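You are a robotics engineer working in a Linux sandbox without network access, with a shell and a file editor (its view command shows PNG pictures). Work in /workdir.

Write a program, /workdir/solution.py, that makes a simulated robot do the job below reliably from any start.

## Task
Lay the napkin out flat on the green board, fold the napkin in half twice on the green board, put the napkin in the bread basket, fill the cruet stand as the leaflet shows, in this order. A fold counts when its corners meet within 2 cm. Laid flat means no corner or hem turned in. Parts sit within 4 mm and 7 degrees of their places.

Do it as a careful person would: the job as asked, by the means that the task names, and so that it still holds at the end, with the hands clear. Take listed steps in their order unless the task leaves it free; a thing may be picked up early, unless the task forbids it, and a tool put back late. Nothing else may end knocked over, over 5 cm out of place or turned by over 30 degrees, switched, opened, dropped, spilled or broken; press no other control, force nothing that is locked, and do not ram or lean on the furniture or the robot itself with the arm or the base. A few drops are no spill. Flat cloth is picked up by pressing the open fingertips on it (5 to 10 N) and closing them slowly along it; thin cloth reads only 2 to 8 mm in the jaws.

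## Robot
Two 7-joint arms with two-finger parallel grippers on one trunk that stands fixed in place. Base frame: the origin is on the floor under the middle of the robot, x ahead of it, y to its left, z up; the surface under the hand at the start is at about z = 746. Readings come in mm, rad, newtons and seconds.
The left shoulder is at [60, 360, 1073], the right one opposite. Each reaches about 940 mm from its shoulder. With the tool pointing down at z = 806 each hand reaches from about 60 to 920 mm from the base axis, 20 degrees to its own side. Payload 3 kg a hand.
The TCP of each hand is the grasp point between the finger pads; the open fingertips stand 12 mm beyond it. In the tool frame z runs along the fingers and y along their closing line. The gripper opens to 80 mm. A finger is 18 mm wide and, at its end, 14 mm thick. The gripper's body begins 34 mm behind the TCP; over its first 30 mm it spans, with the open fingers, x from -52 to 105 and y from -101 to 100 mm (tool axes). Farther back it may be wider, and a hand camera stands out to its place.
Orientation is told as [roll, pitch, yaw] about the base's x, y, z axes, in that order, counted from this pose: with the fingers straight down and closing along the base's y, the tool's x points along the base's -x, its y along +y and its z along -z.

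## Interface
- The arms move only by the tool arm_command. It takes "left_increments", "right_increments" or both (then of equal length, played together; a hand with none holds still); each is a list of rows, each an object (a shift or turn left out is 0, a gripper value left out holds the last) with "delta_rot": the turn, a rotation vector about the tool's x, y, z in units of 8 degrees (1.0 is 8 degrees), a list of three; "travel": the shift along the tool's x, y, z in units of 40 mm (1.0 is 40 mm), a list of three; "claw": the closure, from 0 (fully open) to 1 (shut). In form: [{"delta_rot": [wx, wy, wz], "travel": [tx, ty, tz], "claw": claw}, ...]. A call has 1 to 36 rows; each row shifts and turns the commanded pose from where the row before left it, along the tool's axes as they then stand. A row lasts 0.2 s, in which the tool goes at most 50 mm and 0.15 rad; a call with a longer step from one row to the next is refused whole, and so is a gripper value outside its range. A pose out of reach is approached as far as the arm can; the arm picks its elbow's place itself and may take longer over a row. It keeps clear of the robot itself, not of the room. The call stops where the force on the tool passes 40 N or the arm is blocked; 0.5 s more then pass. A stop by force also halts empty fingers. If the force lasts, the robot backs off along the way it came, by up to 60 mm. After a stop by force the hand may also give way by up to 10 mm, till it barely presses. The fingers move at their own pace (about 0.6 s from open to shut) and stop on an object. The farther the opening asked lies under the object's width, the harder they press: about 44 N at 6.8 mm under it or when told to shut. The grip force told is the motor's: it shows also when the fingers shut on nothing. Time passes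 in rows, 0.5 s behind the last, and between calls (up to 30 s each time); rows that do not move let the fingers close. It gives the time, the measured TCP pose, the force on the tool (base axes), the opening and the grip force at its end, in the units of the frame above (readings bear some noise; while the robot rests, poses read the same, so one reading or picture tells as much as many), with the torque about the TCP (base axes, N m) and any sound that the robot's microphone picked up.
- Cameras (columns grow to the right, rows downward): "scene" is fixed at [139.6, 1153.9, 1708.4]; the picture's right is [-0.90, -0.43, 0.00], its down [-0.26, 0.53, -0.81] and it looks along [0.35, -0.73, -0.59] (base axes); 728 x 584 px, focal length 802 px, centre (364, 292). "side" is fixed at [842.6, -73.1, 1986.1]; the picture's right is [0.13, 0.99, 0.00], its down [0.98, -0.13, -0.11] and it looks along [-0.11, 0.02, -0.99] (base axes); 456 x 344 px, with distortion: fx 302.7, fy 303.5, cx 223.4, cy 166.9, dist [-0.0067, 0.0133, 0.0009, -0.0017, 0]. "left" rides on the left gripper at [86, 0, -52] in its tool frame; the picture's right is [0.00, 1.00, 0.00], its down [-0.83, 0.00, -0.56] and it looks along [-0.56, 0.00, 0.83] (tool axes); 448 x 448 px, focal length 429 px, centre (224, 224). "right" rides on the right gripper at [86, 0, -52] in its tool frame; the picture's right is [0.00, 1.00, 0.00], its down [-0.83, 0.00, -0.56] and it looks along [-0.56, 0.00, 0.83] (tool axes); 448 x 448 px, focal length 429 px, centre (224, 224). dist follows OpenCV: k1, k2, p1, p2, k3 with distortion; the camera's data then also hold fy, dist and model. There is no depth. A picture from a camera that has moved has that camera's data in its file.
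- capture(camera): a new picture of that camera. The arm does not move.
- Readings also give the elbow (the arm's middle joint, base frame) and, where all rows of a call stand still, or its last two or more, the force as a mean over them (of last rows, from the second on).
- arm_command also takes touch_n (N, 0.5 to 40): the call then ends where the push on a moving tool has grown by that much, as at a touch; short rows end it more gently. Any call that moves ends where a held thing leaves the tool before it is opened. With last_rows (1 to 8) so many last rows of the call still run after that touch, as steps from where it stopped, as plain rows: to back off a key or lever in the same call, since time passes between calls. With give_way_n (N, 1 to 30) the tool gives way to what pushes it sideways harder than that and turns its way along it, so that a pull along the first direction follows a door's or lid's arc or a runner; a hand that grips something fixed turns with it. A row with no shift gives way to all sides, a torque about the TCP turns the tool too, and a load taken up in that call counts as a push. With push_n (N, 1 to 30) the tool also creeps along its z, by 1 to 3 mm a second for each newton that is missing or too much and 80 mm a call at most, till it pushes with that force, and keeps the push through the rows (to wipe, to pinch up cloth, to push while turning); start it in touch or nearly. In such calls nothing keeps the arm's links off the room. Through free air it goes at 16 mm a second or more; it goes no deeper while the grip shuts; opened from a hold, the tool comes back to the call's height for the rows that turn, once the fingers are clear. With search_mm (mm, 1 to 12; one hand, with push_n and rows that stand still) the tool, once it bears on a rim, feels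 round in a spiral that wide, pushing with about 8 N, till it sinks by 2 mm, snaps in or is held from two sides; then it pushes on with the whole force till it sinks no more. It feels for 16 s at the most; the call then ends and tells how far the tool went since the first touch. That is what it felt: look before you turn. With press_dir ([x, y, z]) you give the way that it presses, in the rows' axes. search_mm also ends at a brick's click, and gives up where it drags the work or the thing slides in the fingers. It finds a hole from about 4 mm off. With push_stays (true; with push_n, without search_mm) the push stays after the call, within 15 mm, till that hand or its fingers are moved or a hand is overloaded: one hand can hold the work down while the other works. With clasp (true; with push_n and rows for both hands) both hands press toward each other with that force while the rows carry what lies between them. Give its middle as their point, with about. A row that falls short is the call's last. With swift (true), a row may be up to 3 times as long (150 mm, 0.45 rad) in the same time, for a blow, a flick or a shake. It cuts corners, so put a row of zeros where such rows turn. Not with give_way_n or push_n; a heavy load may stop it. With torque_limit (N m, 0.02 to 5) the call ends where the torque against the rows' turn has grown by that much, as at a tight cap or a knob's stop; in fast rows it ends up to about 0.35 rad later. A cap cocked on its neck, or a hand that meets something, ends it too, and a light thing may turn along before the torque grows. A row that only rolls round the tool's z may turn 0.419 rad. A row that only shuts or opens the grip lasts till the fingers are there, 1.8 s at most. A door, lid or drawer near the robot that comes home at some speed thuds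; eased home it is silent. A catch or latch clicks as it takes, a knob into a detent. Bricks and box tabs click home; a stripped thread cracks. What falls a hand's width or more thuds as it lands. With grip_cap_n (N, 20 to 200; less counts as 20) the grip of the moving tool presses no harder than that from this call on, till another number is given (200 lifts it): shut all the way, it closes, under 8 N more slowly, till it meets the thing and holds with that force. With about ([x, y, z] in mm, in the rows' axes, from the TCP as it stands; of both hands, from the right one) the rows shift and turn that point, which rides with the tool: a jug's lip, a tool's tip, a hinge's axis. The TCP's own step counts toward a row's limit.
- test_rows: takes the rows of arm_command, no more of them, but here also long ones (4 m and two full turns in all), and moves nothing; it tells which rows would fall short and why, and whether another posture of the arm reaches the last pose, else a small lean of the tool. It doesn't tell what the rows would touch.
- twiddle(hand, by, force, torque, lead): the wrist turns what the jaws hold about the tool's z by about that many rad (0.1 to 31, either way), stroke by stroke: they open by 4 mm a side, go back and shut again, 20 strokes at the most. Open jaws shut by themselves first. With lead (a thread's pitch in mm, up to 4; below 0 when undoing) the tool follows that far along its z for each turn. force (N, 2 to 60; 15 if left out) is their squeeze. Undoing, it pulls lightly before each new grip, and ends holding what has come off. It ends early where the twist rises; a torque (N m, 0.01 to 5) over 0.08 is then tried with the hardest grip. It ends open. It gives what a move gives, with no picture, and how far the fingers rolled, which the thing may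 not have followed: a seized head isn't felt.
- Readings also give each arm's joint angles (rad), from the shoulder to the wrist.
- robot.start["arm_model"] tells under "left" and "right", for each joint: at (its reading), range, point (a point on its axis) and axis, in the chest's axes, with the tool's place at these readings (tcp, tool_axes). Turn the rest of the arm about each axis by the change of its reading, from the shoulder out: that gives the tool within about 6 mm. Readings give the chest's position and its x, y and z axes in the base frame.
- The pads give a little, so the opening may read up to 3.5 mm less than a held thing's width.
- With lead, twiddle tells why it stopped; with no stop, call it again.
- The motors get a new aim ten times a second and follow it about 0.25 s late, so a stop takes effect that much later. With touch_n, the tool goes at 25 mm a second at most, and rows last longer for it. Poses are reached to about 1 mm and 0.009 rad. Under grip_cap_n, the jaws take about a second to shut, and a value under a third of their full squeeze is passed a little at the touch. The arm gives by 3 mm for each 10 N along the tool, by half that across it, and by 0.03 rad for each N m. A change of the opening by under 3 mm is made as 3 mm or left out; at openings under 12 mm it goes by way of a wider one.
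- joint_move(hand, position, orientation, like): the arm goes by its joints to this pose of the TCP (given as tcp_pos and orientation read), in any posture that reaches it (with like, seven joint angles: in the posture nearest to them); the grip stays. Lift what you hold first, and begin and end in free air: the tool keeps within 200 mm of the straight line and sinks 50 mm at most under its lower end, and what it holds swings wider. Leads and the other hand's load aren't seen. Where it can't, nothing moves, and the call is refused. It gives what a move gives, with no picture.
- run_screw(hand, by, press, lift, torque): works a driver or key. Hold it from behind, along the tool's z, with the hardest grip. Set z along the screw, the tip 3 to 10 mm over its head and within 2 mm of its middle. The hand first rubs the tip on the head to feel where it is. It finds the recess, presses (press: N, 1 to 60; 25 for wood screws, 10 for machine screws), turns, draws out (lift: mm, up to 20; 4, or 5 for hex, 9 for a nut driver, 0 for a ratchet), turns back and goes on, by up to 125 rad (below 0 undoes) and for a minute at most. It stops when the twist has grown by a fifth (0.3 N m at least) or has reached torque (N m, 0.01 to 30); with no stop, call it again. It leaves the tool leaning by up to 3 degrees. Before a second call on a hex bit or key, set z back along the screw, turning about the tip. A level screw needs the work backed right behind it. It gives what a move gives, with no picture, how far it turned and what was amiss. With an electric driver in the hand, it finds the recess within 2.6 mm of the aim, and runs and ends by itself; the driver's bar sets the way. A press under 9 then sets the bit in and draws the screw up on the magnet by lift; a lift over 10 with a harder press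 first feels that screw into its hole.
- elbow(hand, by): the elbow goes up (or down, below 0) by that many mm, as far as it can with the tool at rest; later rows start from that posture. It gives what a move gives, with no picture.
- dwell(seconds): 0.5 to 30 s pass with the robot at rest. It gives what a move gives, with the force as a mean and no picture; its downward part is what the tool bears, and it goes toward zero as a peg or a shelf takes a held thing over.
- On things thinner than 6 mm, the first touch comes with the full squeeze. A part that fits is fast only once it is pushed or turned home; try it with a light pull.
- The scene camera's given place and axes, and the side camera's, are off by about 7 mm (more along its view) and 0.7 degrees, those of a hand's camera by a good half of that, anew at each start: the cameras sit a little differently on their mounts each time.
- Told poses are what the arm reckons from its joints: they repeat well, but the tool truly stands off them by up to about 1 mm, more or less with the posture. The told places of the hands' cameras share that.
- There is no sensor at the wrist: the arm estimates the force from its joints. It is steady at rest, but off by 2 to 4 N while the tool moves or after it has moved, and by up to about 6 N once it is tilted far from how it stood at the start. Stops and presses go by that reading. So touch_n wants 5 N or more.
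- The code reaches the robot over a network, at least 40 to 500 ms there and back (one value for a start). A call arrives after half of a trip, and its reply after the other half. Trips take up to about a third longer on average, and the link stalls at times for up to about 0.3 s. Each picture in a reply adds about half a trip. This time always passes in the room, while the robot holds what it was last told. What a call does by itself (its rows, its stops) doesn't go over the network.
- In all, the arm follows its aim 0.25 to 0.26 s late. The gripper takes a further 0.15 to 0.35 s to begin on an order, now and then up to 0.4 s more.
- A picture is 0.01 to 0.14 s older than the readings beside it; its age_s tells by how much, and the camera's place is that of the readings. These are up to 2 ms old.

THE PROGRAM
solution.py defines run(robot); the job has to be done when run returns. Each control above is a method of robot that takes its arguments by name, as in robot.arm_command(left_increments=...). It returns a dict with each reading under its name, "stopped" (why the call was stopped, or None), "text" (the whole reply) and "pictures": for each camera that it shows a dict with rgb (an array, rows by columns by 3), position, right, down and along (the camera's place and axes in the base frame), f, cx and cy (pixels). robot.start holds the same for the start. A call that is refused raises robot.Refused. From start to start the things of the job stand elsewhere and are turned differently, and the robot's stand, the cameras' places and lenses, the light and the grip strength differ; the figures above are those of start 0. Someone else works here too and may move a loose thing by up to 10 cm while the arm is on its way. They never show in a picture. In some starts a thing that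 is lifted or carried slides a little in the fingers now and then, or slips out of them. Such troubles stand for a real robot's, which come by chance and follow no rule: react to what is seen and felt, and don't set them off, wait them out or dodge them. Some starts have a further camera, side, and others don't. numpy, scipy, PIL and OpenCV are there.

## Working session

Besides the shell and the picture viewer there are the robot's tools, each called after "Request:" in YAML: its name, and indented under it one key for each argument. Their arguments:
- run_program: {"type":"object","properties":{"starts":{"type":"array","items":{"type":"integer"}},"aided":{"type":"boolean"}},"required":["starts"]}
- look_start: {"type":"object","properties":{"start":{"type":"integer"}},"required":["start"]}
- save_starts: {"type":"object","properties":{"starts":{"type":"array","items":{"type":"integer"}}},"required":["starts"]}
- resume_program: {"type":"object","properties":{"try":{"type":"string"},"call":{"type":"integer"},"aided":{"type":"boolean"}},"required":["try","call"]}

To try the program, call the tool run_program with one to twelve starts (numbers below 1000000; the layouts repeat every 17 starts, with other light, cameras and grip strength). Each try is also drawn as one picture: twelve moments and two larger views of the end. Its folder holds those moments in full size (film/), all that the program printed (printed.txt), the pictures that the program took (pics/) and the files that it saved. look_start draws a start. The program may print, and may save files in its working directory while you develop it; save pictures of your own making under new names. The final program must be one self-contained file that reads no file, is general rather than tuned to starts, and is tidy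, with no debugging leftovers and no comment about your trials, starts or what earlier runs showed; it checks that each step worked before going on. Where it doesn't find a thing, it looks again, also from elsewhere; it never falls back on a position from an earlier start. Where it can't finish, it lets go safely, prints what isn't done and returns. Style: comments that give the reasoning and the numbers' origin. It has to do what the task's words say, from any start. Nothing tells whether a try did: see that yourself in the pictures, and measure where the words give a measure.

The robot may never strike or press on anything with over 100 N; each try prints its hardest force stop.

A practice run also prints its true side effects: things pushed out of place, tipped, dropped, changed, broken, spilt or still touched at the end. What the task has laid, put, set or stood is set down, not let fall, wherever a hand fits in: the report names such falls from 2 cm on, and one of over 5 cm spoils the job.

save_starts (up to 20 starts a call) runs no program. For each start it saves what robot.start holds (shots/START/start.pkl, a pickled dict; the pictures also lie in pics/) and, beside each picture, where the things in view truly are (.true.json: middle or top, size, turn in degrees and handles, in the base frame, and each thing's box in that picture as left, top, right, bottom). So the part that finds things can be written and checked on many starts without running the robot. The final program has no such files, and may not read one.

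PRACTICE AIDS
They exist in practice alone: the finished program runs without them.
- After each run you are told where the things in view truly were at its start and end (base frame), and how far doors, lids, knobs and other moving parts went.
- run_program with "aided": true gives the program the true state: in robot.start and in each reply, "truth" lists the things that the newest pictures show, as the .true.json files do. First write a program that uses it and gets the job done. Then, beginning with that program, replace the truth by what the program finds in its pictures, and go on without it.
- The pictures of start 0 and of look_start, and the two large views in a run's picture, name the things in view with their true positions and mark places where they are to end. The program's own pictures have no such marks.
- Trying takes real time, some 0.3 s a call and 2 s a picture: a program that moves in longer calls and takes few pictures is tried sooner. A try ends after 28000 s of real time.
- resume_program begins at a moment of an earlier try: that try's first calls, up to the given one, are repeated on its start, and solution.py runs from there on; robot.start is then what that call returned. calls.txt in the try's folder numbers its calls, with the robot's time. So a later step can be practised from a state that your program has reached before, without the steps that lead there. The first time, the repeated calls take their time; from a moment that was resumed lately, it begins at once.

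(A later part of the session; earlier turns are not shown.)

```bash
cd /workdir && cat dev/dbg.py && cat dev/b1.py && cat dev/exp.sh && wc -l src/*.py
```

```text
import pickle, time, os
def nap(r,tag=''):
    for t in r.get('truth',[]):
        if t['name']=='napkin':
            print('   NAP',tag,np.array(t['own_corners']).astype(int).tolist(),t['lies_open'],t['top_z']); return np.array(t['own_corners'])
def truth(r,name):
    return next((t for t in r.get('truth',[]) if t['name']==name),None)
class Logged:
    def __init__(s,robot,verbose=True):
        s.r=robot; s.start=robot.start; s.Refused=robot.Refused; s.v=verbose; s.n=0; ARMM.extend([robot.start['arm_model']] if 'arm_model' in robot.start else [])
    def __getattr__(s,name):
        f=getattr(s.r,name)
        def call(**k):
            r=f(**k); s.n+=1; s.last=r
            if name=='arm_command' and s.v:
                hs=[h for h in HANDS if h+'_increments' in k]
                print('  #%d t=%.0f'%(s.n,r['time']),*['%s %s F%s w%.1f'%(h[0],r[h+'_tcp_pos'],r[h+'_ft_force'],r[h+'_grip_width']) for h in hs],{a:b for a,b in k.items() if 'incr' not in a} or '',(r['stopped'] or '')[:110])
            if name=='arm_command' and (r['stopped'] and 'as much as was asked' not in r['stopped'] or 'short' in r['text'] or 'reach' in r['text']):
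                debug('  !!',s.n,(r['stopped'] or '').replace('(the readings are from after the stop)','').split(';')[0][11:],[l[:5]+l[l.find('(row'):][:60] for l in r['text'].split('\n') if 'out of reach' in l],'sw',[swivel(r,h) for h in HANDS])
            return r
        return call

def _fmt(x):
    if isinstance(x,dict): return '{'+' '.join('%s:%s'%(k,_fmt(v)) for k,v in x.items())+'}'
    if isinstance(x,(np.ndarray,list,tuple)): return '['+' '.join(_fmt(v) for v in x)+']'
    if isinstance(x,(float,np.floating)): return ('%.2f'%x if abs(x)<3 else '%.1f'%x if abs(x)<30 else '%.0f'%x)
    return str(x)
LOG=[]
def debug(*a):
    line=' '.join(_fmt(x) for x in a); LOG.append(line)
    with open('debug.txt','a') as f: f.write(line+'\n')
OFFSET=np.zeros(2)
SNAP=[0]; ROBOT=[]
def snap(N,C=None):
    im=np.clip(N.plan.rgb*1.1,0,255).astype(np.uint8).copy(); o=N.plan.origin; I=lambda p:tuple(np.round(p-o).astype(int).tolist())
    if C is None: SNAP[0]+=1
    m=(360,360)
    if N.area:
        cv2.polylines(im,[(N.outline-o).round().astype(np.int32)],True,(0,255,255),1)
        m=np.clip(((N.outline.min(0)+N.outline.max(0))/2-o).astype(int),240,480)
    for c in C or []:
        if c.red is not None:
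            for h in c.hems: cv2.line(im,I(c.tip),I(c.tip+h*35),((255,255,255),(255,160,0),(255,0,255))[c.red],2)
        cv2.putText(im,'%d'%(c.score*100),I(c.tip-c.inward*22+(-10,5)),0,.6,(255,255,0) if c.red is not None else (90,140,255),2)
    t=ROBOT and truth(ROBOT[0].last,'napkin')
    if t:
        for k in t['own_corners']: cv2.circle(im,I(N.plan.view.locate(N.plan.view.project(k),747)),5,(0,60,255),2)
        if C is None: debug('  snap',SNAP[0],'#%d'%ROBOT[0].n,'t%d'%ROBOT[0].last['time'],t['lies_open'],np.array(t['own_corners']),t['top_z'])
    cv2.imwrite('n%02d.png'%SNAP[0],im[m[1]-240:m[1]+240,m[0]-240:m[0]+240,::-1])

def wrist_of(r,h):
    M=ARMM[0][h]; q=np.array(r[h+'_joint angles'])-M['at']; p=np.array(M['point'][5],float)
    for j in (3,2,1,0): o=np.array(M['point'][j]); p=o+Rotation.from_rotvec(np.array(M['axis'][j])*q[j]).apply(p-o)
    return p+[0,0,1073.]
ARMM=[]
def swivel(r,h):
    if not ARMM: return 0
    a=unit(wrist_of(r,h)-SHOULDER[h]); e=np.array(r[h+'_elbow'])-SHOULDER[h]; side=unit(np.cross([0,0,1.],a)); up=np.cross(a,side)
    return round(math.degrees(math.atan2(e@side*OUTWARD[h],e@up)))
def truly():
    t=truth(ROBOT[0].capture(camera='scene'),'napkin'); return np.array(t['own_corners']) if t else None
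LIMIT=950
class Late(Exception): pass
def run(robot):
    robot=Logged(robot,0); ROBOT.append(robot); A=Worker(robot); old=A.picture
    def picture(h):
        if A.now['time']>LIMIT: raise Late()
        return old(h)
    A.picture=picture
    try:
        A.survey(); debug('MOUNTS',{h:m for h,m in A.mounts.items()},A.board.centre,A.board.yaw); pickle.dump((A.mounts,A.board.centre,A.board.yaw),open('cal.pkl','wb'))
        A.locate_basket(); A.feel_table_edge(); C=Folder(A); C.fold_and_serve(); debug('DONE',A.now['time'])
    except (GiveUp,Late) as e: debug('GIVEUP',repr(e))
#!/bin/bash
# usage: dev/exp.sh file.py  -> solution.py = sources + debug helpers + experiment
cd /workdir; cat src/[a-y]_*.py dev/dbg.py "$@" > solution.py; python3 -m py_compile solution.py
   166 src/a_motion.py
   140 src/b_camera.py
    85 src/c_body.py
   155 src/d_room.py
   197 src/e_survey.py
   146 src/f_napkin.py
   248 src/g_handle.py
   217 src/h_spread.py
   247 src/h_then_fold.py
   182 src/i_parts.py
   283 src/j_cruet.py
    28 src/z_main.py
  2094 total
```

```bash
cd /workdir && cat src/a_motion.py src/b_camera.py
```

```text
import contextlib
import copy
import functools
import itertools
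import math

import cv2
import numpy as np
from scipy import ndimage, optimize, signal
from scipy.spatial.transform import Rotation

HANDS = ("left", "right")
OUTWARD = {"left": 1, "right": -1}


class GiveUp(Exception):
    """A step cannot be finished."""


def other_hand(hand):
    return HANDS[hand == "left"]


def unit(v):
    v = np.asarray(v, float)
    return v / max(np.linalg.norm(v), 1e-9)


def heading(degrees):
    return np.array([math.cos(math.radians(degrees)), math.sin(math.radians(degrees))])


def bearing(v):
    return math.degrees(math.atan2(v[1], v[0]))


def wrap(degrees, period=360.0):
    return (degrees + period / 2) % period - period / 2


def norm(v):
    return float(np.linalg.norm(v))


# ----------------------------------------------------------------------------- poses
# A pose is (x, y, z, yaw, lean_x, lean_y) in mm and degrees. The tool is turned by yaw
# about the vertical and then tipped so that its fingers point along the lean vector.
# Yaw is never wrapped, so a straight blend of two poses stays inside the wrist's range.

TOOL_DOWN = np.diag([-1.0, 1.0, -1.0])


def pose(xy, z, yaw=0.0, lean=(0.0, 0.0)):
    return np.array([xy[0], xy[1], z, yaw, lean[0], lean[1]], float)


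def raised(p, dz):
    return p + [0, 0, dz, 0, 0, 0]


def blend(path, at):
    """Poses between the waypoints of a path; whole numbers are the waypoints themselves."""
    return np.column_stack([np.interp(at, np.arange(len(path)), column) for column in np.transpose(path)])


def axes(p):
    """The tool's axes as columns, for one pose or for an array of poses."""
    p = np.asarray(p, float)
    zero = np.zeros_like(p[..., 0])
    tip = Rotation.from_rotvec(np.stack([p[..., 5], -p[..., 4], zero], -1), degrees=True)
    turn = Rotation.from_rotvec(np.stack([zero, zero, p[..., 3]], -1), degrees=True)
    return (tip * turn).as_matrix() @ TOOL_DOWN


def pose_from(position, tool_axes, near_yaw):
    z = tool_axes[:, 2]
    lean = unit(z[:2]) * math.degrees(math.atan2(norm(z[:2]), -z[2]))
    turn = axes(pose((0, 0), 0, 0, lean)).T @ tool_axes
    yaw = -math.degrees(math.atan2(turn[1, 0], turn[0, 0]))
    return pose(position, position[2], near_yaw + wrap(yaw - near_yaw), lean)


class Arms:
    """Turns waypoints into rows and keeps track of where the hands were sent."""

    def __init__(self, robot):
        self.robot = robot
        self.now = robot.start
        self.aim = {}
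        for hand in HANDS:
            shoulder, *_, wrist = self.now[hand + "_joint angles"]
            self.aim[hand] = pose((0, 0), 0, math.degrees(wrist - shoulder) * (1 if hand == "left" else -1))
            self.aim[hand] = self.at(hand)

    def tool_axes(self, hand):
        return Rotation.from_euler("xyz", self.now[hand + "_orientation"]).as_matrix() @ TOOL_DOWN

    def at(self, hand):
        return pose_from(self.now[hand + "_tcp_pos"], self.tool_axes(hand), self.aim[hand][3])

    def width(self, hand):
        return self.now[hand + "_grip_width"]

    def force(self, hand):
        return np.array(self.now[hand + "_ft_force"], float)

    def send(self, rows, **options):
        self.now = self.robot.arm_command(**{h + "_increments": r for h, r in rows.items()}, **options)
        return self.now["stopped"]

    def resync(self, hand):
        """After a stop the commanded pose is unknown: the arm gives 0.3 mm per N along the tool."""
        self.aim[hand] = raised(self.at(hand), -0.3 * max(self.force(hand)[2], 0.0))

    def move(self, paths, step=45.0, opening=None, **options):
        """Play one waypoint or a list of them for each hand, in step. Returns why it stopped, or None.

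        The opening is one value, or a list with one for the start and one for each waypoint."""
        paths = {h: np.vstack([self.aim[h], p]) for h, p in paths.items()}
        legs = np.array([np.diff(p, axis=0) for p in paths.values()])
        turn = np.abs(legs[..., 3]) + np.linalg.norm(legs[..., 4:], axis=-1)
        # A row may turn 8.6 degrees; slow moves turn more slowly too.
        cost = np.maximum(np.linalg.norm(legs[..., :3], axis=-1) / step, turn / min(8.0, 2 + step / 5)).max(0)
        if np.all(np.abs(legs[..., [0, 1, 2, 4, 5]]) < 1e-6) and step >= 45:
            cost = turn.max(0) / 22
        stations = np.r_[0, np.cumsum(np.maximum(cost, 1e-6))]
        times = np.linspace(0, stations[-1], math.ceil(stations[-1] - 1e-9) + 1)
        # The jaws follow their orders about 0.3 s later than the arm does, so they get them a row and a half sooner.
        claws = [{}] * len(times) if opening is None else [
            {"claw": 1 - w / 80} for w in np.interp(times + 1.5, stations, np.broadcast_to(opening, len(stations)))]
        tracks, rows = {}, {}
        for hand, path in paths.items():
            track = blend(path, np.interp(times, stations, np.arange(len(path))))
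            frames = axes(track)
            back = frames[:-1].transpose(0, 2, 1)
            shifts = np.einsum("nij,nj->ni", back, np.diff(track[:, :3], axis=0)) / 40
            turns = Rotation.from_matrix(back @ frames[1:]).as_rotvec(degrees=True) / 8
            tracks[hand] = track
            rows[hand] = [{"travel": s.tolist(), "delta_rot": t.tolist(), **c} for s, t, c in zip(shifts, turns, claws[1:])]
        for first in range(0, len(times) - 1, 36):
            stopped = self.send({h: r[first:first + 36] for h, r in rows.items()}, **options)
            for hand, track in tracks.items():
                self.aim[hand] = track[min(first + 36, len(times) - 1)]
                miss = self.at(hand) - self.aim[hand]
                if norm(miss[:3]) > 12 or norm(miss[3:]) > 4:
                    stopped = stopped or f"the {hand} hand fell short by {norm(miss[:3]):.0f} mm"
            for hand in tracks:
                miss = self.at(hand) - self.aim[hand]
                if stopped or "push_n" in options:
                    self.resync(hand)
                elif norm(self.force(hand)) < 4.5 and (norm(miss[:3]) > 1.6 or norm(miss[3:]) > 0.8):
                    self.aim[hand] = self.at(hand)
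            if stopped:
                return stopped
        return None

    def grip(self, hands, openings, **options):
        """Drive the jaws through a list of openings (mm) with the tools at rest."""
        stopped = self.send({h: [{"claw": 1 - w / 80} for w in openings] for h in hands}, **options)
        if stopped or "push_n" in options:
            for hand in hands:
                self.resync(hand)
        return stopped

    def wait(self, seconds):
        self.now = self.robot.dwell(seconds=seconds)


# ----------------------------------------------------------------------------- cameras

CAMERA_AT = np.array([86.0, 0.0, -52.0])    # on the hand, in tool axes
CAMERA_TILT = 34.3                          # degrees between its view and the fingers


def camera_pose(target, distance, yaw, slant=0.0):
    """The pose that sees a point from that far, from straight above or slanted forward by some degrees."""
    p = pose((0, 0), 0, yaw, heading(yaw) * (slant - CAMERA_TILT))
    along = np.r_[heading(yaw) * math.sin(math.radians(slant)), -math.cos(math.radians(slant))]
    p[:3] = np.asarray(target, float) - along * distance - axes(p) @ CAMERA_AT
    return p


def on_level(xy, z):
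    xy = np.asarray(xy, float)
    return np.concatenate([xy, np.broadcast_to(z, xy.shape[:-1])[..., None]], -1)


def sample(image, pixels):
    """Bilinear values of an image at an array of (column, row) places."""
    where = [pixels[..., 1], pixels[..., 0]]
    if image.ndim == 2:
        return ndimage.map_coordinates(image.astype(np.float32), where, order=1, mode="nearest")
    return np.stack([sample(image[..., k], pixels) for k in range(image.shape[2])], -1)


def redness(rgb):
    """About -0.2 on the board, 0.1 on the table and on white checks, 0.55 on red checks."""
    rgb = np.asarray(rgb, np.float32)
    return (rgb[..., 0] - rgb[..., 1]) / (rgb[..., 0] + rgb[..., 1] + 8)


def pinkness(rgb):
    """Free of shading and nearly of colour cast: -0.6 on the board, 0 on the table, 0.2 on pink and 0.9 on red checks."""
    return np.log(np.maximum(rgb, 0) + 12) @ np.array([1, -2, 1], np.float32)


def is_green(rgb):
    """The board's green; the oil is a yellow green with as much red in it as green."""
    rgb = np.asarray(rgb, np.float32)
    return (redness(rgb) < -0.09) & (rgb[..., 2] > 0.4 * rgb[..., 1]) & (rgb[..., 2] < 0.97 * rgb[..., 1])


def disc(radius):
    size = 2 * round(radius) + 1
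    return cv2.getStructuringElement(cv2.MORPH_ELLIPSE, (size, size))


def opened(mask, radius):
    return cv2.morphologyEx(mask.astype(np.uint8), cv2.MORPH_OPEN, disc(radius)) > 0


def closed(mask, radius):
    return cv2.morphologyEx(mask.astype(np.uint8), cv2.MORPH_CLOSE, disc(radius)) > 0


def grown(mask, radius):
    return cv2.dilate(mask.astype(np.uint8), disc(radius)) > 0


def largest(mask):
    labels, count = ndimage.label(mask)
    return labels == 1 + np.argmax(np.bincount(labels.ravel())[1:]) if count else mask


class View:
    """A picture with its pinhole camera. `seen` leaves out what the hand's own fingers cover."""

    def __init__(self, picture, mount=np.zeros(6), opening=None):
        self.rgb = np.asarray(picture["rgb"])
        self.focal = picture["f"]
        self.centre = np.array([picture["cx"], picture["cy"]]) - 0.5
        self.told_position = np.array(picture["position"], float)
        self.told_frame = np.column_stack([picture[k] for k in ("right", "down", "along")])
        self.correct(mount)
        self.seen = np.ones(self.rgb.shape[:2], bool)
        if opening is not None:
            # The fingertips are about 100 mm from the lens and show below row 335 of 448.
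            rows, columns = np.indices(self.seen.shape)
            aside = np.abs(columns - self.centre[0]) / self.focal * 100 - opening / 2
            self.seen = (rows < 0.72 * len(rows)) | (aside < -12) | (aside > 30)

    def correct(self, mount):
        """Apply the mount's error: a shift (mm) and a turn (degrees), both in the camera's own axes."""
        self.position = self.told_position + self.told_frame @ mount[:3]
        self.frame = self.told_frame @ Rotation.from_rotvec(mount[3:], degrees=True).as_matrix()

    def project(self, points):
        local = (np.asarray(points, float) - self.position) @ self.frame
        return local[..., :2] / np.maximum(local[..., 2:], 1e-3) * self.focal + self.centre

    def rays(self, pixels):
        flat = (np.asarray(pixels, float) - self.centre) / self.focal
        return np.concatenate([flat, np.ones_like(flat[..., :1])], -1) @ self.frame.T

    def locate(self, pixels, z):
        """Where the pixels' rays meet a level."""
        rays = self.rays(pixels)
        return (self.position + rays * ((z - self.position[2]) / np.minimum(rays[..., 2:], -1e-3)))[..., :2]

    def shows(self, points):
        pixels = np.round(self.project(points)).astype(int)
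        inner = np.clip(pixels, 1, np.array(self.seen.shape[::-1]) - 2)
        return (inner == pixels).all(-1) & self.seen[inner[..., 1], inner[..., 0]]

    def hide(self, points):
        """Leave out what a solid with these corner points covers."""
        points = np.asarray(points, float)
        depth = (points - self.position) @ self.frame[:, 2] - 30
        ahead, behind = points[depth > 0], points[depth <= 0]
        if not len(ahead):
            return
        # What reaches behind the lens is cut off just before it.
        part = (depth[depth > 0, None] / (depth[depth > 0, None] - depth[depth <= 0]))[..., None]
        points = np.vstack([ahead, (ahead[:, None] + part * (behind - ahead[:, None])).reshape(-1, 3)])
        cover = np.zeros(self.seen.shape, np.uint8)
        cv2.fillConvexPoly(cover, cv2.convexHull(self.project(points).round().astype(np.int32)), 1)
        self.seen = self.seen & ~grown(cover, 2)

    def colours(self, points):
        return sample(self.rgb, self.project(points))


class Plan:
    """One level of a view, redrawn from straight above: columns along x, rows along y, `scale` pixels a mm."""

    def __init__(self, view, centre, half, z, scale=1.0):
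        self.view, self.origin, self.scale = view, np.subtract(centre, half), scale
        rows, columns = np.indices((round(2 * half * scale),) * 2)
        self.xy = self.origin + np.stack([columns, rows], -1) / scale
        points = on_level(self.xy, z)
        self.rgb = cv2.remap(view.rgb, view.project(points).astype(np.float32), None, cv2.INTER_CUBIC,
                             borderMode=cv2.BORDER_REPLICATE).astype(np.float32)
        self.seen = view.shows(points)

    def at(self, image, xy):
        return sample(image, (np.asarray(xy, float) - self.origin) * self.scale)
```

```bash
cd /workdir && sed -i "s/'t%d'%ROBOT\[0\].last\['time'\],//" dev/dbg.py && grep -n "'  snap'" dev/dbg.py && cat src/c_body.py src/d_room.py
```

```text
49:        if C is None: debug('  snap',SNAP[0],'#%d'%ROBOT[0].n,t['lies_open'],np.array(t['own_corners']),t['top_z'])


# ----------------------------------------------------------------------------- reach and clearance

SHOULDER = {"left": np.array([60.0, 360.0, 1073.0]), "right": np.array([60.0, -360.0, 1073.0])}
ARM_SPAN = 719.0        # shoulder to wrist centre with the arm straight, from the arm model
ARM_FOLDED = 230.0      # the same with the elbow 5 degrees from its end
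WRIST_BACK = 207.0      # the wrist centre lies this far behind the TCP ...
WRIST_ASIDE = 88.0      # ... and this far off the tool's axis, toward the shoulder
# Joint 7 turns from -209 to 119 degrees (mirrored on the right); 15 degrees are kept in hand.
YAW_RANGE = {"left": (-194.0, 104.0), "right": (-104.0, 194.0)}


def wrist_centres(hand, poses):
    z = axes(poses)[..., 2]
    on_axis = poses[..., :3] - WRIST_BACK * z
    home = SHOULDER[hand] - on_axis
    home -= z * (home * z).sum(-1, keepdims=True)
    return on_axis + WRIST_ASIDE * home / np.linalg.norm(home, axis=-1, keepdims=True)


def reach_left(hand, poses):
    """How many mm of reach are to spare at each pose; none at all where the wrist cannot turn that far."""
    poses = np.asarray(poses, float)
    arm = wrist_centres(hand, poses) - SHOULDER[hand]
    turn = poses[..., 3] - np.degrees(np.arctan2(arm[..., 1], arm[..., 0]))
    low, high = YAW_RANGE[hand]
    far = np.linalg.norm(arm, axis=-1)
    spare = np.minimum(ARM_SPAN - far, far - ARM_FOLDED)
    return np.where((turn < low) | (turn > high), -1000.0, spare)


def box_points(x, y, z, pitch):
    """Points on the faces of a box given by its three ranges."""
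    ticks = [np.linspace(a, b, max(2, math.ceil(abs(b - a) / pitch) + 1)) for a, b in (x, y, z)]
    grid = np.stack(np.meshgrid(*ticks, indexing="ij"), -1)
    inner = np.zeros(grid.shape[:3], bool)
    inner[1:-1, 1:-1, 1:-1] = True
    return grid[~inner]


def finger_points(opening):
    """The pads are 18 x 14 mm; toward the body the fingers bend outward by 12 mm."""
    half = opening / 2
    finger = np.vstack([box_points((-9, 9), (half, half + 14), (-6, 12), 6),
                        box_points((-10, 10), (half + 10, half + 20), (-15, -15), 6),
                        box_points((-11, 11), (half + 12, half + 26), (-34, -24), 8)])
    return np.vstack([finger, finger * [1, -1, 1]])


def body_points():
    """The gripper behind the fingers, as measured in pictures of one hand taken by the other."""
    around = np.array([heading(a) for a in range(0, 360, 20)])
    parts = [box_points((-20, 20), (-102, 102), (-62, -34), 10),
             box_points((-27, 27), (-102, 102), (-122, -76), 16),
             box_points((-52, -25), (-16, 16), (-90, -54), 10),
             box_points((76, 110), (-16, 16), (-93, -58), 11)]
    parts += [box_points((x, x), (-8, 8), (-122 + 0.45 * x, -106 + 0.45 * x), 16) for x in range(30, 80, 10)]
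    parts += [np.column_stack([around * radius, np.full(len(around), z)])
              for radius, z in ((46, -120), (90, -125), (90, -155), (46, -190), (60, -230), (60, -300))]
    return np.vstack(parts)


BODY = body_points()


def hand_points(poses, points):
    poses = np.asarray(poses, float)
    return poses[..., None, :3] + points @ np.swapaxes(axes(poses), -1, -2)


def arm_points(hand, p):
    """A coarse outline of hand, wrist and forearm, as centres and radii of balls."""
    tool = np.array([[0, y, z] for y in (-75, -25, 25, 75) for z in (-55, -95)] +
                    [[0, 0, -5], [93, 0, -75], [-35, 0, -72], [0, 0, -150], [0, 0, -210], [0, 0, -260]], float)
    radii = [33] * 8 + [30, 25, 25, 85, 55, 55] + [85, 70, 70]
    wrist = wrist_centres(hand, p)
    elbow = (wrist + SHOULDER[hand]) / 2 + [0, 0, 180]
    forearm = [wrist + (elbow - wrist) * k for k in (0, 0.3, 0.6)]
    return np.vstack([hand_points(p, tool), forearm]), np.array(radii, float)


def gap_between_arms(left, right):
    (a, ra), (b, rb) = arm_points("left", left), arm_points("right", right)
    return float((np.linalg.norm(a[:, None] - b[None], axis=-1) - ra[:, None] - rb[None]).min())


# ----------------------------------------------------------------------------- obstacles and paths

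BOARD_Z = 746.0             # the top of the board, as the task gives it
TABLE_Z = BOARD_Z - 6       # the board is 6 mm thick
REST = {"left": pose((360, 500), 1090), "right": pose((360, -500), 1090)}
ELBOW_UP = [0.0, 0.0, 0.0, 2.1, 0.0, 1.06, 0.0]     # joint angles of an arm that lies in one upright plane


def rotation(degrees):
    return np.column_stack([heading(degrees), heading(degrees + 90)])


def outside(*excess):
    """Signed distance from a solid, given by how far each of its bounds is passed."""
    return np.sqrt(sum(np.maximum(e, 0) ** 2 for e in excess)) + np.minimum(np.maximum.reduce(excess), 0)


class Block:
    """An upright box that stands on the table."""

    def __init__(self, centre, yaw, half, top):
        self.centre, self.yaw, self.half, self.top = np.array(centre, float), yaw, np.array(half, float), top

    def local(self, points):
        return (np.asarray(points, float)[..., :2] - self.centre) @ rotation(self.yaw)

    def world(self, local):
        return self.centre + np.asarray(local, float) @ rotation(self.yaw).T

    def covers(self, xy, margin=0.0):
        return np.all(np.abs(self.local(xy)) < self.half + margin, -1)

    def corners(self):
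        return self.world(self.half * [[1, 1], [-1, 1], [-1, -1], [1, -1]])

    def distance(self, points):
        beyond = np.abs(self.local(points)) - self.half
        return outside(beyond[..., 0], beyond[..., 1], points[..., 2] - self.top)


class Basket(Block):
    """An open box with walls 15 mm thick."""

    def distance(self, points):
        beyond = (np.abs(self.local(points)) - self.half).max(-1)
        return outside(beyond, -15 - beyond, points[..., 2] - self.top)


class Post:
    """An upright cylinder that stands on the table."""

    def __init__(self, centre, radius, top):
        self.centre, self.radius, self.top = np.array(centre, float), radius, top

    def distance(self, points):
        return outside(np.linalg.norm(points[..., :2] - self.centre, axis=-1) - self.radius, points[..., 2] - self.top)


class Leaflet:
    """The leaflet, 265 mm high, leans back by 27 degrees from its foot. It stands behind the board's left half."""

    def __init__(self, board, gap=0.0, turn=0.0):
        self.foot = Block(board.world((board.half[0] + gap, 310)), board.yaw + turn, (0, 0), TABLE_Z)

    def distance(self, points):
        ahead, aside = np.moveaxis(self.foot.local(points), -1, 0)
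        face = (points[..., 2] - TABLE_Z) * math.sin(0.45) - ahead * math.cos(0.45)
        return outside(face, -350 - aside, points[..., 2] - (TABLE_Z + 270))


class Planner(Arms):
    """Arms that find their way round what stands on the table, and round each other."""

    def __init__(self, robot):
        super().__init__(robot)
        self.obstacles = []
        self.load = np.zeros((0, 3))    # outline of what is carried, in the tool's axes
        self.held = {}                  # the hands that hold the cloth, with their pinches

    def clearance(self, poses, opening, obstacles=None):
        """The least gap between the hand and the room, for each pose. Fingertips may touch the table."""
        points = hand_points(poses, np.vstack([BODY, self.load, finger_points(opening)]))
        gap = points[..., :len(BODY) + len(self.load), 2].min(-1) - BOARD_Z
        for obstacle in self.obstacles if obstacles is None else obstacles:
            gap = np.minimum(gap, obstacle.distance(points).min(-1))
        return gap

    def passable(self, paths, opening, start=None):
        tracks = {}
        for hand in HANDS:
            path = np.vstack([(start or self.aim)[hand], *paths.get(hand, [])])
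            tracks[hand] = blend(path, np.linspace(0, len(path) - 1, 43))
            if hand in paths:
                gap = self.clearance(tracks[hand], max(opening or 0, self.width(hand)))
                reach = reach_left(hand, tracks[hand])
                if gap.min() < min(15, gap[0] - 1, gap[-1] - 1) or reach.min() < min(5, reach[0] - 1, reach[-1] - 1):
                    return False
        gap = [gap_between_arms(*pair) for pair in zip(tracks["left"][::3], tracks["right"][::3])]
        return min(gap) >= min(20, gap[0] - 1, max(gap[-1] - 1, 0))

    def route(self, goals, opening):
        """The lowest clear way to the goals: straight, in a bow round the shoulder, or up, across and down."""
        ways = [{hand: [goal] for hand, goal in goals.items()}]
        for near in (0.5, 0.8, 0.2):
            ways.append({h: [self.aim[h] + (goal - self.aim[h]) * near + [130, 0, 0, 0, 0, 0], goal] for h, goal in goals.items()})
        # The high ways are drawn in toward the rest if the reach is short.
        for pull, height in itertools.product((0.0, 0.12, 0.3), (850, 920, 990, 1060, 1130)):
            ways.append({})
            for hand, goal in goals.items():
                ends = [raised(p, max(0.0, height - p[2])) for p in (self.aim[hand], goal)]
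                for end in ends:
                    end[:2] += pull * (REST[hand][:2] - end[:2])
                ways[-1][hand] = ends + [goal]
        return next((way for way in ways if self.passable(way, opening)), None)

    def lift_elbow(self, hand):
        """The elbow wanders aside as the tool turns, into the other arm's way. Joints 2 and 3 tell how far."""
        joints = self.now[hand + "_joint angles"]
        if abs(math.sin(joints[1]) * math.sin(joints[2])) > 0.17:
            self.now = self.robot.elbow(hand=hand, by=300)

    def wound_up(self, hand):
        """Passing the upright, the upper arm may wind round by half a turn and come near the ends of its joints."""
        empty = hand not in self.held and not len(self.load)
        return empty and abs(self.now[hand + "_joint angles"][2]) > 1.3

    def unwind(self, hand):
        """A move by the joints strays from its line, so it is made only high above everything."""
        for goal in (self.aim[hand], REST[hand]):
            if self.wound_up(hand) and goal[2] > 1080 and (way := self.route({hand: goal}, None)):
                self.move(way)
                if self.at(hand)[2] > 1060:
                    with contextlib.suppress(self.robot.Refused):
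                        angles = Rotation.from_matrix(axes(goal) @ TOOL_DOWN).as_euler("xyz")
                        self.now = self.robot.joint_move(hand=hand, position=goal[:3].tolist(), orientation=angles.tolist(), like=ELBOW_UP)
                        self.aim[hand] = goal.copy()
                    debug("unwind", hand, goal, self.now[hand + "_joint angles"], self.at(hand) - goal)

    def go(self, goals, opening=None, step=45.0):
        """Travel through free air. An empty hand that is in the way goes to its rest first."""
        for _ in range(2):
            for hand in goals:
                self.unwind(hand)
            way = self.route(goals, opening)
            for hand in sorted(set(HANDS) - set(self.held), key=lambda h: (h in goals, h)):
                if way is None and (aside := self.route({hand: REST[hand]}, None)) and not self.move(aside, step):
                    way = self.route(goals, opening)
            stopped = "no clear way" if way is None else self.move(way, step, opening)
            if not any(map(self.wound_up, goals)):
                break
        for hand in goals:
            self.lift_elbow(hand)
        return stopped
```

```bash
cd /workdir && cat src/e_survey.py src/f_napkin.py
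```

```text
# ----------------------------------------------------------------------------- board, table and cameras

BOARD_HALF = np.array([205.0, 210.0])       # the board measures 410 by 420 mm
BASKET_Z = TABLE_Z + 5                      # the floor of the bread basket


def enclosing_block(xy, top):
    """The smallest rectangle round some points, with its first axis the one nearer to the base's x."""
    centre, _, angle = cv2.minAreaRect(np.asarray(xy, np.float32))
    block = Block(centre, wrap(angle, 90), (0, 0), top)
    block.half = np.abs(block.local(xy)).max(0)
    return block


def find_basket(view):
    """The bread basket, 245 mm square and 40 mm high, is much browner than the table. None if it is not in full view."""
    plan = Plan(view, view.locate(view.centre, TABLE_Z), 300, TABLE_Z + 38)
    smooth = cv2.blur(plan.rgb, (3, 3))
    logs = np.log(np.maximum(smooth, 0) + 12)
    brown = logs[..., 0] - logs[..., 2]
    table = np.percentile(brown[plan.seen & ~is_green(smooth)], 35)
    mask = (brown > table + 0.25) & (pinkness(smooth) < 0.1) & plan.seen
    mask = largest(opened(ndimage.binary_fill_holes(closed(opened(mask, 2), 3)), 8))
    if mask.sum() < 200 ** 2:
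        return None
    box = enclosing_block(plan.xy[mask], TABLE_Z + 42)
    return Basket(box.centre, box.yaw, box.half, box.top) if np.abs(box.half - 122).max() < 12 else None


def board_in(views, around, half):
    """The rectangle round the largest green patch that the views show together, or None."""
    plans = [Plan(view, around, half, BOARD_Z) for view in views]
    green = np.any([is_green(cv2.blur(plan.rgb, (5, 5))) & plan.seen for plan in plans], 0)
    green = largest(opened(closed(green, 3), 28))
    return enclosing_block(plans[0].xy[green], BOARD_Z) if green.sum() > 150 ** 2 else None


def board_edges(view, board):
    """Pixels where the green ends, searched across the four sides of the expected board."""
    offsets = np.arange(-16, 16.1, 0.5)
    found = []
    for axis, sign in itertools.product((0, 1), (1, -1)):
        local = np.zeros((60, len(offsets), 2))
        local[..., 1 - axis] = np.linspace(-0.94, 0.94, 60)[:, None] * board.half[1 - axis]
        local[..., axis] = sign * (board.half[axis] + offsets)
        points = on_level(board.world(local), BOARD_Z)
        colours = view.colours(points)
        for line, colour, shown in zip(points, colours, view.shows(points).all(1)):
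            green = ndimage.uniform_filter1d(colour[:, 1] - colour[:, 0], 3)
            inside, beyond = np.median(green[:10]), np.median(green[-10:])
            if shown and is_green(colour[:10].mean(0)) and -0.02 < redness(colour[-10:].mean(0)) < 0.2:
                last = np.nonzero(green > (inside + beyond) / 2)[0][-1]
                if last < len(green) - 1:
                    part = (green[last] - (inside + beyond) / 2) / (green[last] - green[last + 1])
                    found.append((*view.project(line[last] + part * (line[last + 1] - line[last])), axis, sign))
    return np.reshape(found, (-1, 4))


def calibrate(views, board):
    """Fit the board and both cameras' mounts to the board's edges, seen by each hand from several sides."""
    def unpack(x):
        return {"left": x[:6], "right": x[6:12]}, Block(x[12:14], x[14], x[15:17], BOARD_Z)

    def beyond(x):
        mounts, block = unpack(x)
        parts = []
        for (hand, view), points in zip(views, edges):
            view.correct(mounts[hand])
            axis, sign = points[:, 2].astype(int), points[:, 3]
            # The outline is the board's rounded top edge, or its foot where the camera sees that side.
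            parts.append(np.minimum(*[sign * block.local(view.locate(points[:, :2], z))[np.arange(len(axis)), axis]
                                      for z in (BOARD_Z - 1, TABLE_Z + 1)]) - block.half[axis])
        return np.concatenate(parts)

    def misfit(x):
        # The mounts are off by some 3 mm (more along the view) and 0.3 degrees. The 50 or so points of an edge
        # share the arm's error of about 0.7 mm, so together they count as one measurement. The board's size
        # tells how far away the cameras are, unless it is plainly another board.
        size = x[15:17] - BOARD_HALF
        return np.r_[x[:12] / np.tile([3, 3, 7, 0.3, 0.3, 0.3], 2), weights * beyond(x) / 0.7 / math.sqrt(50),
                     size / 0.5 * (np.abs(board.half - BOARD_HALF).max() < 8)]

    x = np.r_[np.zeros(12), board.centre, board.yaw, board.half]
    for spread in (10, 3, 2):
        edges = [board_edges(view, unpack(x)[1]) for _, view in views]
        weights = 1 / (1 + (beyond(x) / spread) ** 2)
        x = optimize.least_squares(misfit, x, x_scale="jac").x
    errors = np.abs(beyond(x))
    if len(errors) < 400 or np.median(errors) > 1.5:
        raise GiveUp("the board's edges do not fit a rectangle")
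    return unpack(x)


class Worker(Planner):
    """The arms with their cameras, and what they have found out about the table."""

    def __init__(self, robot):
        super().__init__(robot)
        self.mounts = {hand: np.zeros(6) for hand in HANDS}
        self.board = self.basket = None
        self.table_edge = -BOARD_HALF[0] - 40      # along the board's first axis

    def surface(self, xy):
        if self.basket and self.basket.covers(xy):
            return BASKET_Z
        return BOARD_Z if self.board.covers(xy) else TABLE_Z

    def picture(self, hand):
        """The hand camera's view, without what the other arm covers."""
        view = View(self.robot.capture(camera=hand)["pictures"][hand], self.mounts[hand], self.width(hand))
        other = other_hand(hand)
        body, wrist = hand_points(self.at(other), BODY), wrist_centres(other, self.at(other))
        ball = box_points((-60, 60), (-60, 60), (-60, 60), 120)
        for solid in (body[BODY[:, 2] > -125], np.vstack([body[BODY[:, 2] <= -125], wrist + ball]),
                      np.vstack([wrist + ball, self.now[other + "_elbow"] + ball])):
            view.hide(solid)
        return view

    def look(self, hand, target, distance, yaw, slant=0.0):
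        """A picture of a point, from as near to the wished side as the arm gets. Empty hands only."""
        wishes = sorted(itertools.product((0, 20, -20, 45, -45, 90, -90), (0, 8, 16, 24, -8, -16), (1, 0.9, 1.15)),
                        key=lambda w: abs(w[0]) / 3 + abs(w[1]) + 100 * abs(w[2] - 1))
        poses = np.array([camera_pose(target, distance * far, yaw + turn, slant + more) for turn, more, far in wishes])
        poses = poses[reach_left(hand, poses) > 15]
        for p in poses[self.clearance(poses, 80) > 20][:4]:
            if not self.go({hand: p}, 80) or self.clearance(self.at(hand), 80) > 20 > norm(self.at(hand)[:3] - p[:3]) / 3:
                return self.picture(hand)
        raise GiveUp(f"the {hand} hand finds no place to look from")

    def overview(self):
        """The whole board from straight above; yaw 180 holds the camera out beyond the hand."""
        self.go({"left": REST["left"]})
        return self.look("right", on_level(self.board.world((-15, 0)), BOARD_Z), 500, 180)

    def find_board(self):
        """Roughly from the first pictures, then from above, searching the table if need be."""
        self.obstacles = [Block((700, 0), 0, (450, 900), 900)]
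        views = [View(picture, opening=80 if name in HANDS else None) for name, picture in self.robot.start["pictures"].items()]
        guess = board_in(views, (600, 0), 550)
        self.go({"left": REST["left"]})
        for spot in ([guess.centre] if guess else []) + [(600, 0), (600, 300), (600, -300)]:
            for _ in range(3):
                guess = board_in([self.look("right", on_level(spot, BOARD_Z) - [15, 0, 0], 520, 180)], spot, 400)
                if guess is None:
                    break
                if norm(guess.centre - spot) < 25:
                    return guess
                spot = guess.centre
        raise GiveUp("no green board is to be seen")

    def survey(self):
        self.board = self.find_board()
        self.keep_to_board()
        views = []
        for hand, side in (("right", 1), ("left", -1)):
            for local, distance, yaw, slant in (((-15, 0), 500, 180, 0), ((0, 0), 480, 100, 15), ((0, 0), 520, 15, 25),
                                                ((-165, -165), 240, 45, 15), ((-165, -165), 240, 150, 0)):
                with contextlib.suppress(GiveUp):
                    views.append((hand, self.look(hand, on_level(self.board.world(local), BOARD_Z), distance, yaw * side, slant)))
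            self.go({hand: REST[hand]})
        self.mounts, self.board = calibrate(views, self.board)
        self.keep_to_board()

    def keep_to_board(self):
        """Until they are found, bottles (140 mm) may stand anywhere left of the board, and low things right of it."""
        board = self.board
        self.obstacles = [Block(board.world((0, board.half[1] + 400)), board.yaw, (600, 400), TABLE_Z + 145), Leaflet(board),
                          self.basket or Block(board.world((0, -board.half[1] - 400)), board.yaw, (600, 400), TABLE_Z + 70)]

    def locate_basket(self):
        spots = [self.basket.centre] if self.basket else []
        for spot in [*spots, *self.board.world([(250, -360), (150, -360), (250, -260), (250, -450), (0, -360), (100, 0)])]:
            with contextlib.suppress(GiveUp):
                if basket := find_basket(self.look("right", on_level(spot, TABLE_Z + 20), 500, 170)):
                    debug("basket", basket.centre, basket.yaw, basket.half)
                    self.basket = basket
                    return self.keep_to_board()
        raise GiveUp("the bread basket is not to be seen")

    def feel_table_edge(self):
        """Touch the table's front with the shut fingers; the outer one stands 14 mm before the TCP."""
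        def spot(u, z):
            return pose(self.board.world((u, -60)), z, self.board.yaw + 90)
        for start in (self.table_edge - 34, self.table_edge - 70):
            if self.go({"right": spot(start, TABLE_Z + 50)}, 0) or self.move({"right": spot(start, TABLE_Z + 2)}, 5, touch_n=8):
                self.move({"right": spot(start, TABLE_Z + 50)}, 15)
                continue
            touched = self.move({"right": spot(-self.board.half[0] - 20, TABLE_Z + 2)}, 3, touch_n=6)
            edge = self.board.local(self.at("right"))[0] + 14
            debug("edge", edge, self.force("right"), touched)
            self.move({"right": [spot(edge - 24, TABLE_Z + 2), spot(edge - 24, TABLE_Z + 60)]}, 15)
            if touched:
                self.table_edge = edge
                return
        raise GiveUp("the table's front edge is not to be felt")


# ----------------------------------------------------------------------------- seeing the napkin

SIDE = 334.0            # the napkin is a square of 22 checks ...
CHECK = 14.7
HEM_STRIPE = 5.0        # ... and a narrow stripe along each hem: red on one hem, white on the opposite one
TRUE_CORNER = 0.6       # corners of the napkin score 0.65 to 0.9, the ends of folds mostly under 0.55


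class Corner:
    """A tip of the cloth's outline with the two hems that leave it.

    `score` tells how much it looks like one of the napkin's own corners, `red` how many of its hems end in red."""

    def __init__(self, tip, hems, score=0.0, red=None):
        self.tip, self.hems, self.score, self.red = tip, hems, score, red
        self.inward = unit(hems[0] + hems[1])

    def neighbour_of(self, other):
        return self.red is not None and other.red is not None and abs(self.red - other.red) == 1


class Napkin:
    """The cloth as one picture from above shows it."""

    def __init__(self, view, board):
        self.plan = plan = Plan(view, view.locate(view.centre, BOARD_Z), 360, BOARD_Z + 1)
        self.pink = cv2.GaussianBlur(pinkness(plan.rgb), (0, 0), 0.8)
        on_board = board.covers(plan.xy, -4)
        # Left of the board stand red bottles. White checks are closed over where they look like the table.
        allowed = plan.seen & (board.local(plan.xy)[..., 1] < board.half[1] + 5)
        coloured = opened((self.pink > 0.14) & allowed, 1)
        plain = on_board & (self.pink > -0.25) & allowed
        cloth = opened(np.where(on_board, closed(plain, 2), closed(coloured | plain, 11)), 3)
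        labels, count = ndimage.label(cloth)
        reds = np.bincount(labels[cloth & (self.pink > 0.5)], minlength=count + 1)
        self.mask = ndimage.binary_fill_holes(labels == np.argmax(reds)) & (reds.max() > 300)
        self.area = float(self.mask.sum())
        self.in_view = ndimage.distance_transform_edt(plan.seen)
        self.cut = plan.xy[self.mask & (self.in_view < 4)]      # where the view ends before the cloth does
        if self.area:
            contour = max(cv2.findContours(self.mask.astype(np.uint8), cv2.RETR_EXTERNAL, cv2.CHAIN_APPROX_NONE)[0], key=len)
            self.outline = contour[:, 0] + plan.origin
            self.box = enclosing_block(self.outline, BOARD_Z)

    def tips(self):
        """The places where the outline turns sharply outward."""
        line = self.outline
        arms = [np.roll(line, k, 0) - line for k in (24, -24)]
        turn = np.degrees(np.arctan2(arms[0][:, 0] * arms[1][:, 1] - arms[0][:, 1] * arms[1][:, 0], (arms[0] * arms[1]).sum(1))) % 360
        turn = ndimage.gaussian_filter1d(turn, 2, mode="wrap")
        sharp = (turn == ndimage.minimum_filter1d(turn, 31, mode="wrap")) & (turn < 150)
        sharp &= self.plan.at(self.in_view, line) > 16
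        return [Corner(line[i], (unit(arms[0][i]), unit(arms[1][i]))) for i in np.nonzero(sharp)[0]]

    def quad(self):
        """Where lines fitted to the outline's four sides meet: far left, near left, near right and far right."""
        local, lines = self.box.local(self.outline) / self.box.half, []
        for axis, sign in ((1, 1), (0, -1), (1, -1), (0, 1)):
            side = self.outline[(sign * local[:, axis] > 0.6) & (np.abs(local[:, 1 - axis]) < 0.75)]
            if len(side) < 40:
                return self.box.corners()
            dx, dy, x, y = cv2.fitLine(side.astype(np.float32), cv2.DIST_HUBER, 0, 0.01, 0.01).ravel()
            lines.append((-dy, dx, y * dx - x * dy))
        lines = np.array(lines, float)
        return np.array([np.linalg.lstsq(lines[[i - 1, i], :2], lines[[i - 1, i], 2], rcond=None)[0] for i in range(4)])

    def quad_tips(self):
        """For a napkin that lies almost open: the outline's points nearest to the quad's corners."""
        ends = self.quad
        tips = [self.outline[np.argmin(np.linalg.norm(self.outline - end, axis=1))] for end in ends]
        return [Corner(tips[i], (unit(ends[i - 1] - ends[i]), unit(ends[i - 3] - ends[i]))) for i in range(4)]

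    def fit_corner(self, near):
        """Lay the checks of a corner, and the bare ground beside it, over a tip in all likely ways."""
        ticks = np.arange(-9.0, 48, 2.4)
        along = np.stack(np.meshgrid(ticks, ticks), -1).reshape(-1, 2)
        along = along[along.sum(1) < 72]
        inside = (along > 0).all(1)
        kinds = list(itertools.product((True, False), repeat=2))
        # Each hem's stripes run beside it, so they change along the other hem.
        odd = np.floor((along[:, ::-1] - HEM_STRIPE) / CHECK) % 2 == 1
        patterns = np.array([np.choose((odd == kind).sum(1), (0.05, 0.25, 1.0)) * inside for kind in kinds])
        patterns -= patterns.mean(1, keepdims=True)
        patterns /= np.linalg.norm(patterns, axis=1, keepdims=True)
        red, sides = np.clip(self.pink, 0, 0.9), np.where(inside, 0.5 / inside.sum(), -0.5 / (~inside).sum())
        tip, angles = near.tip, bearing(near.inward) + np.array([-45, 45])
        for shift, turn in ((3.0, 9.0), (1.5, 4.0), (0.7, 2.0)):
            tips = tip + shift * np.array(list(itertools.product(range(-4, 5), repeat=2)))
            pairs = angles + turn * np.array(list(itertools.product(range(-2, 3), repeat=2)))
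            hems = np.array([[heading(a), heading(b)] for a, b in pairs])
            pixels = np.clip((tips[:, None, None] + along @ hems - self.plan.origin).round().astype(int), 0, len(red) - 1)
            values = red[pixels[..., 1], pixels[..., 0]]
            values -= values.mean(-1, keepdims=True)
            match = values @ patterns.T / (np.linalg.norm(values, axis=-1, keepdims=True) + 0.1)
            outline = 2 * self.mask[pixels[..., 1], pixels[..., 0]] @ sides
            square = 1 - ((pairs[:, 1] - pairs[:, 0] - 90) / 60) ** 2
            scores = match * (np.maximum(outline, 0) * square)[..., None]
            i, j, k = np.unravel_index(np.argmax(scores), scores.shape)
            tip, angles = tips[i], pairs[j]
        if scores[i, j, k] < TRUE_CORNER or self.gap_to_outline(tip) > 9:
            return Corner(near.tip, near.hems, min(scores[i, j, k], TRUE_CORNER - 0.02))
        return Corner(tip, tuple(hems[j]), scores[i, j, k], sum(kinds[k]))

    def gap_to_outline(self, points):
        return np.linalg.norm(np.asarray(points)[..., None, :] - self.outline, axis=-1).min(-1)

    def sides(self):
        """The lengths of the quad's left, near, right and far side."""
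        return np.linalg.norm(self.quad - np.roll(self.quad, -1, 0), axis=1)

    def dents(self):
        """How far the outline stays from each of the quad's corners, and from its sides at the worst place."""
        along = np.linspace(self.quad, np.roll(self.quad, 1, 0), 12)[2:-2]
        return self.gap_to_outline(self.quad), self.gap_to_outline(along).max()

    def unevenness(self):
        """The worst local stretch of the checks inside the quad. A flap that lies on top breaks their even run."""
        along = np.stack(np.meshgrid(*[np.arange(7, side - 7, 2.0) for side in (self.sides()[::2].mean(), self.sides()[1::2].mean())]))
        s, t = (along / (along.max((1, 2), keepdims=True) + 8))[..., None]
        a, b, c, d = self.quad
        values = self.plan.at(self.pink, (a + (b - a) * s) * (1 - t) + (d + (c - d) * s) * t)
        values -= ndimage.gaussian_filter(values, 8)
        waves = ndimage.gaussian_filter(values * np.exp(-1j * math.pi / CHECK * along), (0, 5, 5), mode="constant")[:, 4:-4, 4:-4]
        slips = [np.angle(shifted / waves[:, 1:, 1:]) for shifted in (waves[:, :-1, 1:], waves[:, 1:, :-1])]
        return float(np.hypot(*slips).max()) / 2 * CHECK / math.pi

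    def lies_open(self):
        """No hem is turned in, which would shorten two sides by at least a check."""
        return self.area > 0.94 * SIDE ** 2 and self.sides().min() > SIDE - 11 and self.dents()[1] < 12

    def hem_joins(self, a, b):
        """Whether the outline runs straight from one corner to the other, for about the length of a hem."""
        return (0.75 * SIDE < norm(a.tip - b.tip) < 1.05 * SIDE and
                self.gap_to_outline(np.linspace(a.tip, b.tip, 12)).max() < 28)

    def corners(self):
        found = []
        tips = self.quad_tips() if self.area > 0.75 * SIDE ** 2 and len(self.cut) < 200 else self.tips()
        for corner in sorted(map(self.fit_corner, tips), key=lambda c: -c.score):
            if all(norm(corner.tip - other.tip) > 15 for other in found):
                found.append(corner)
        return found
```

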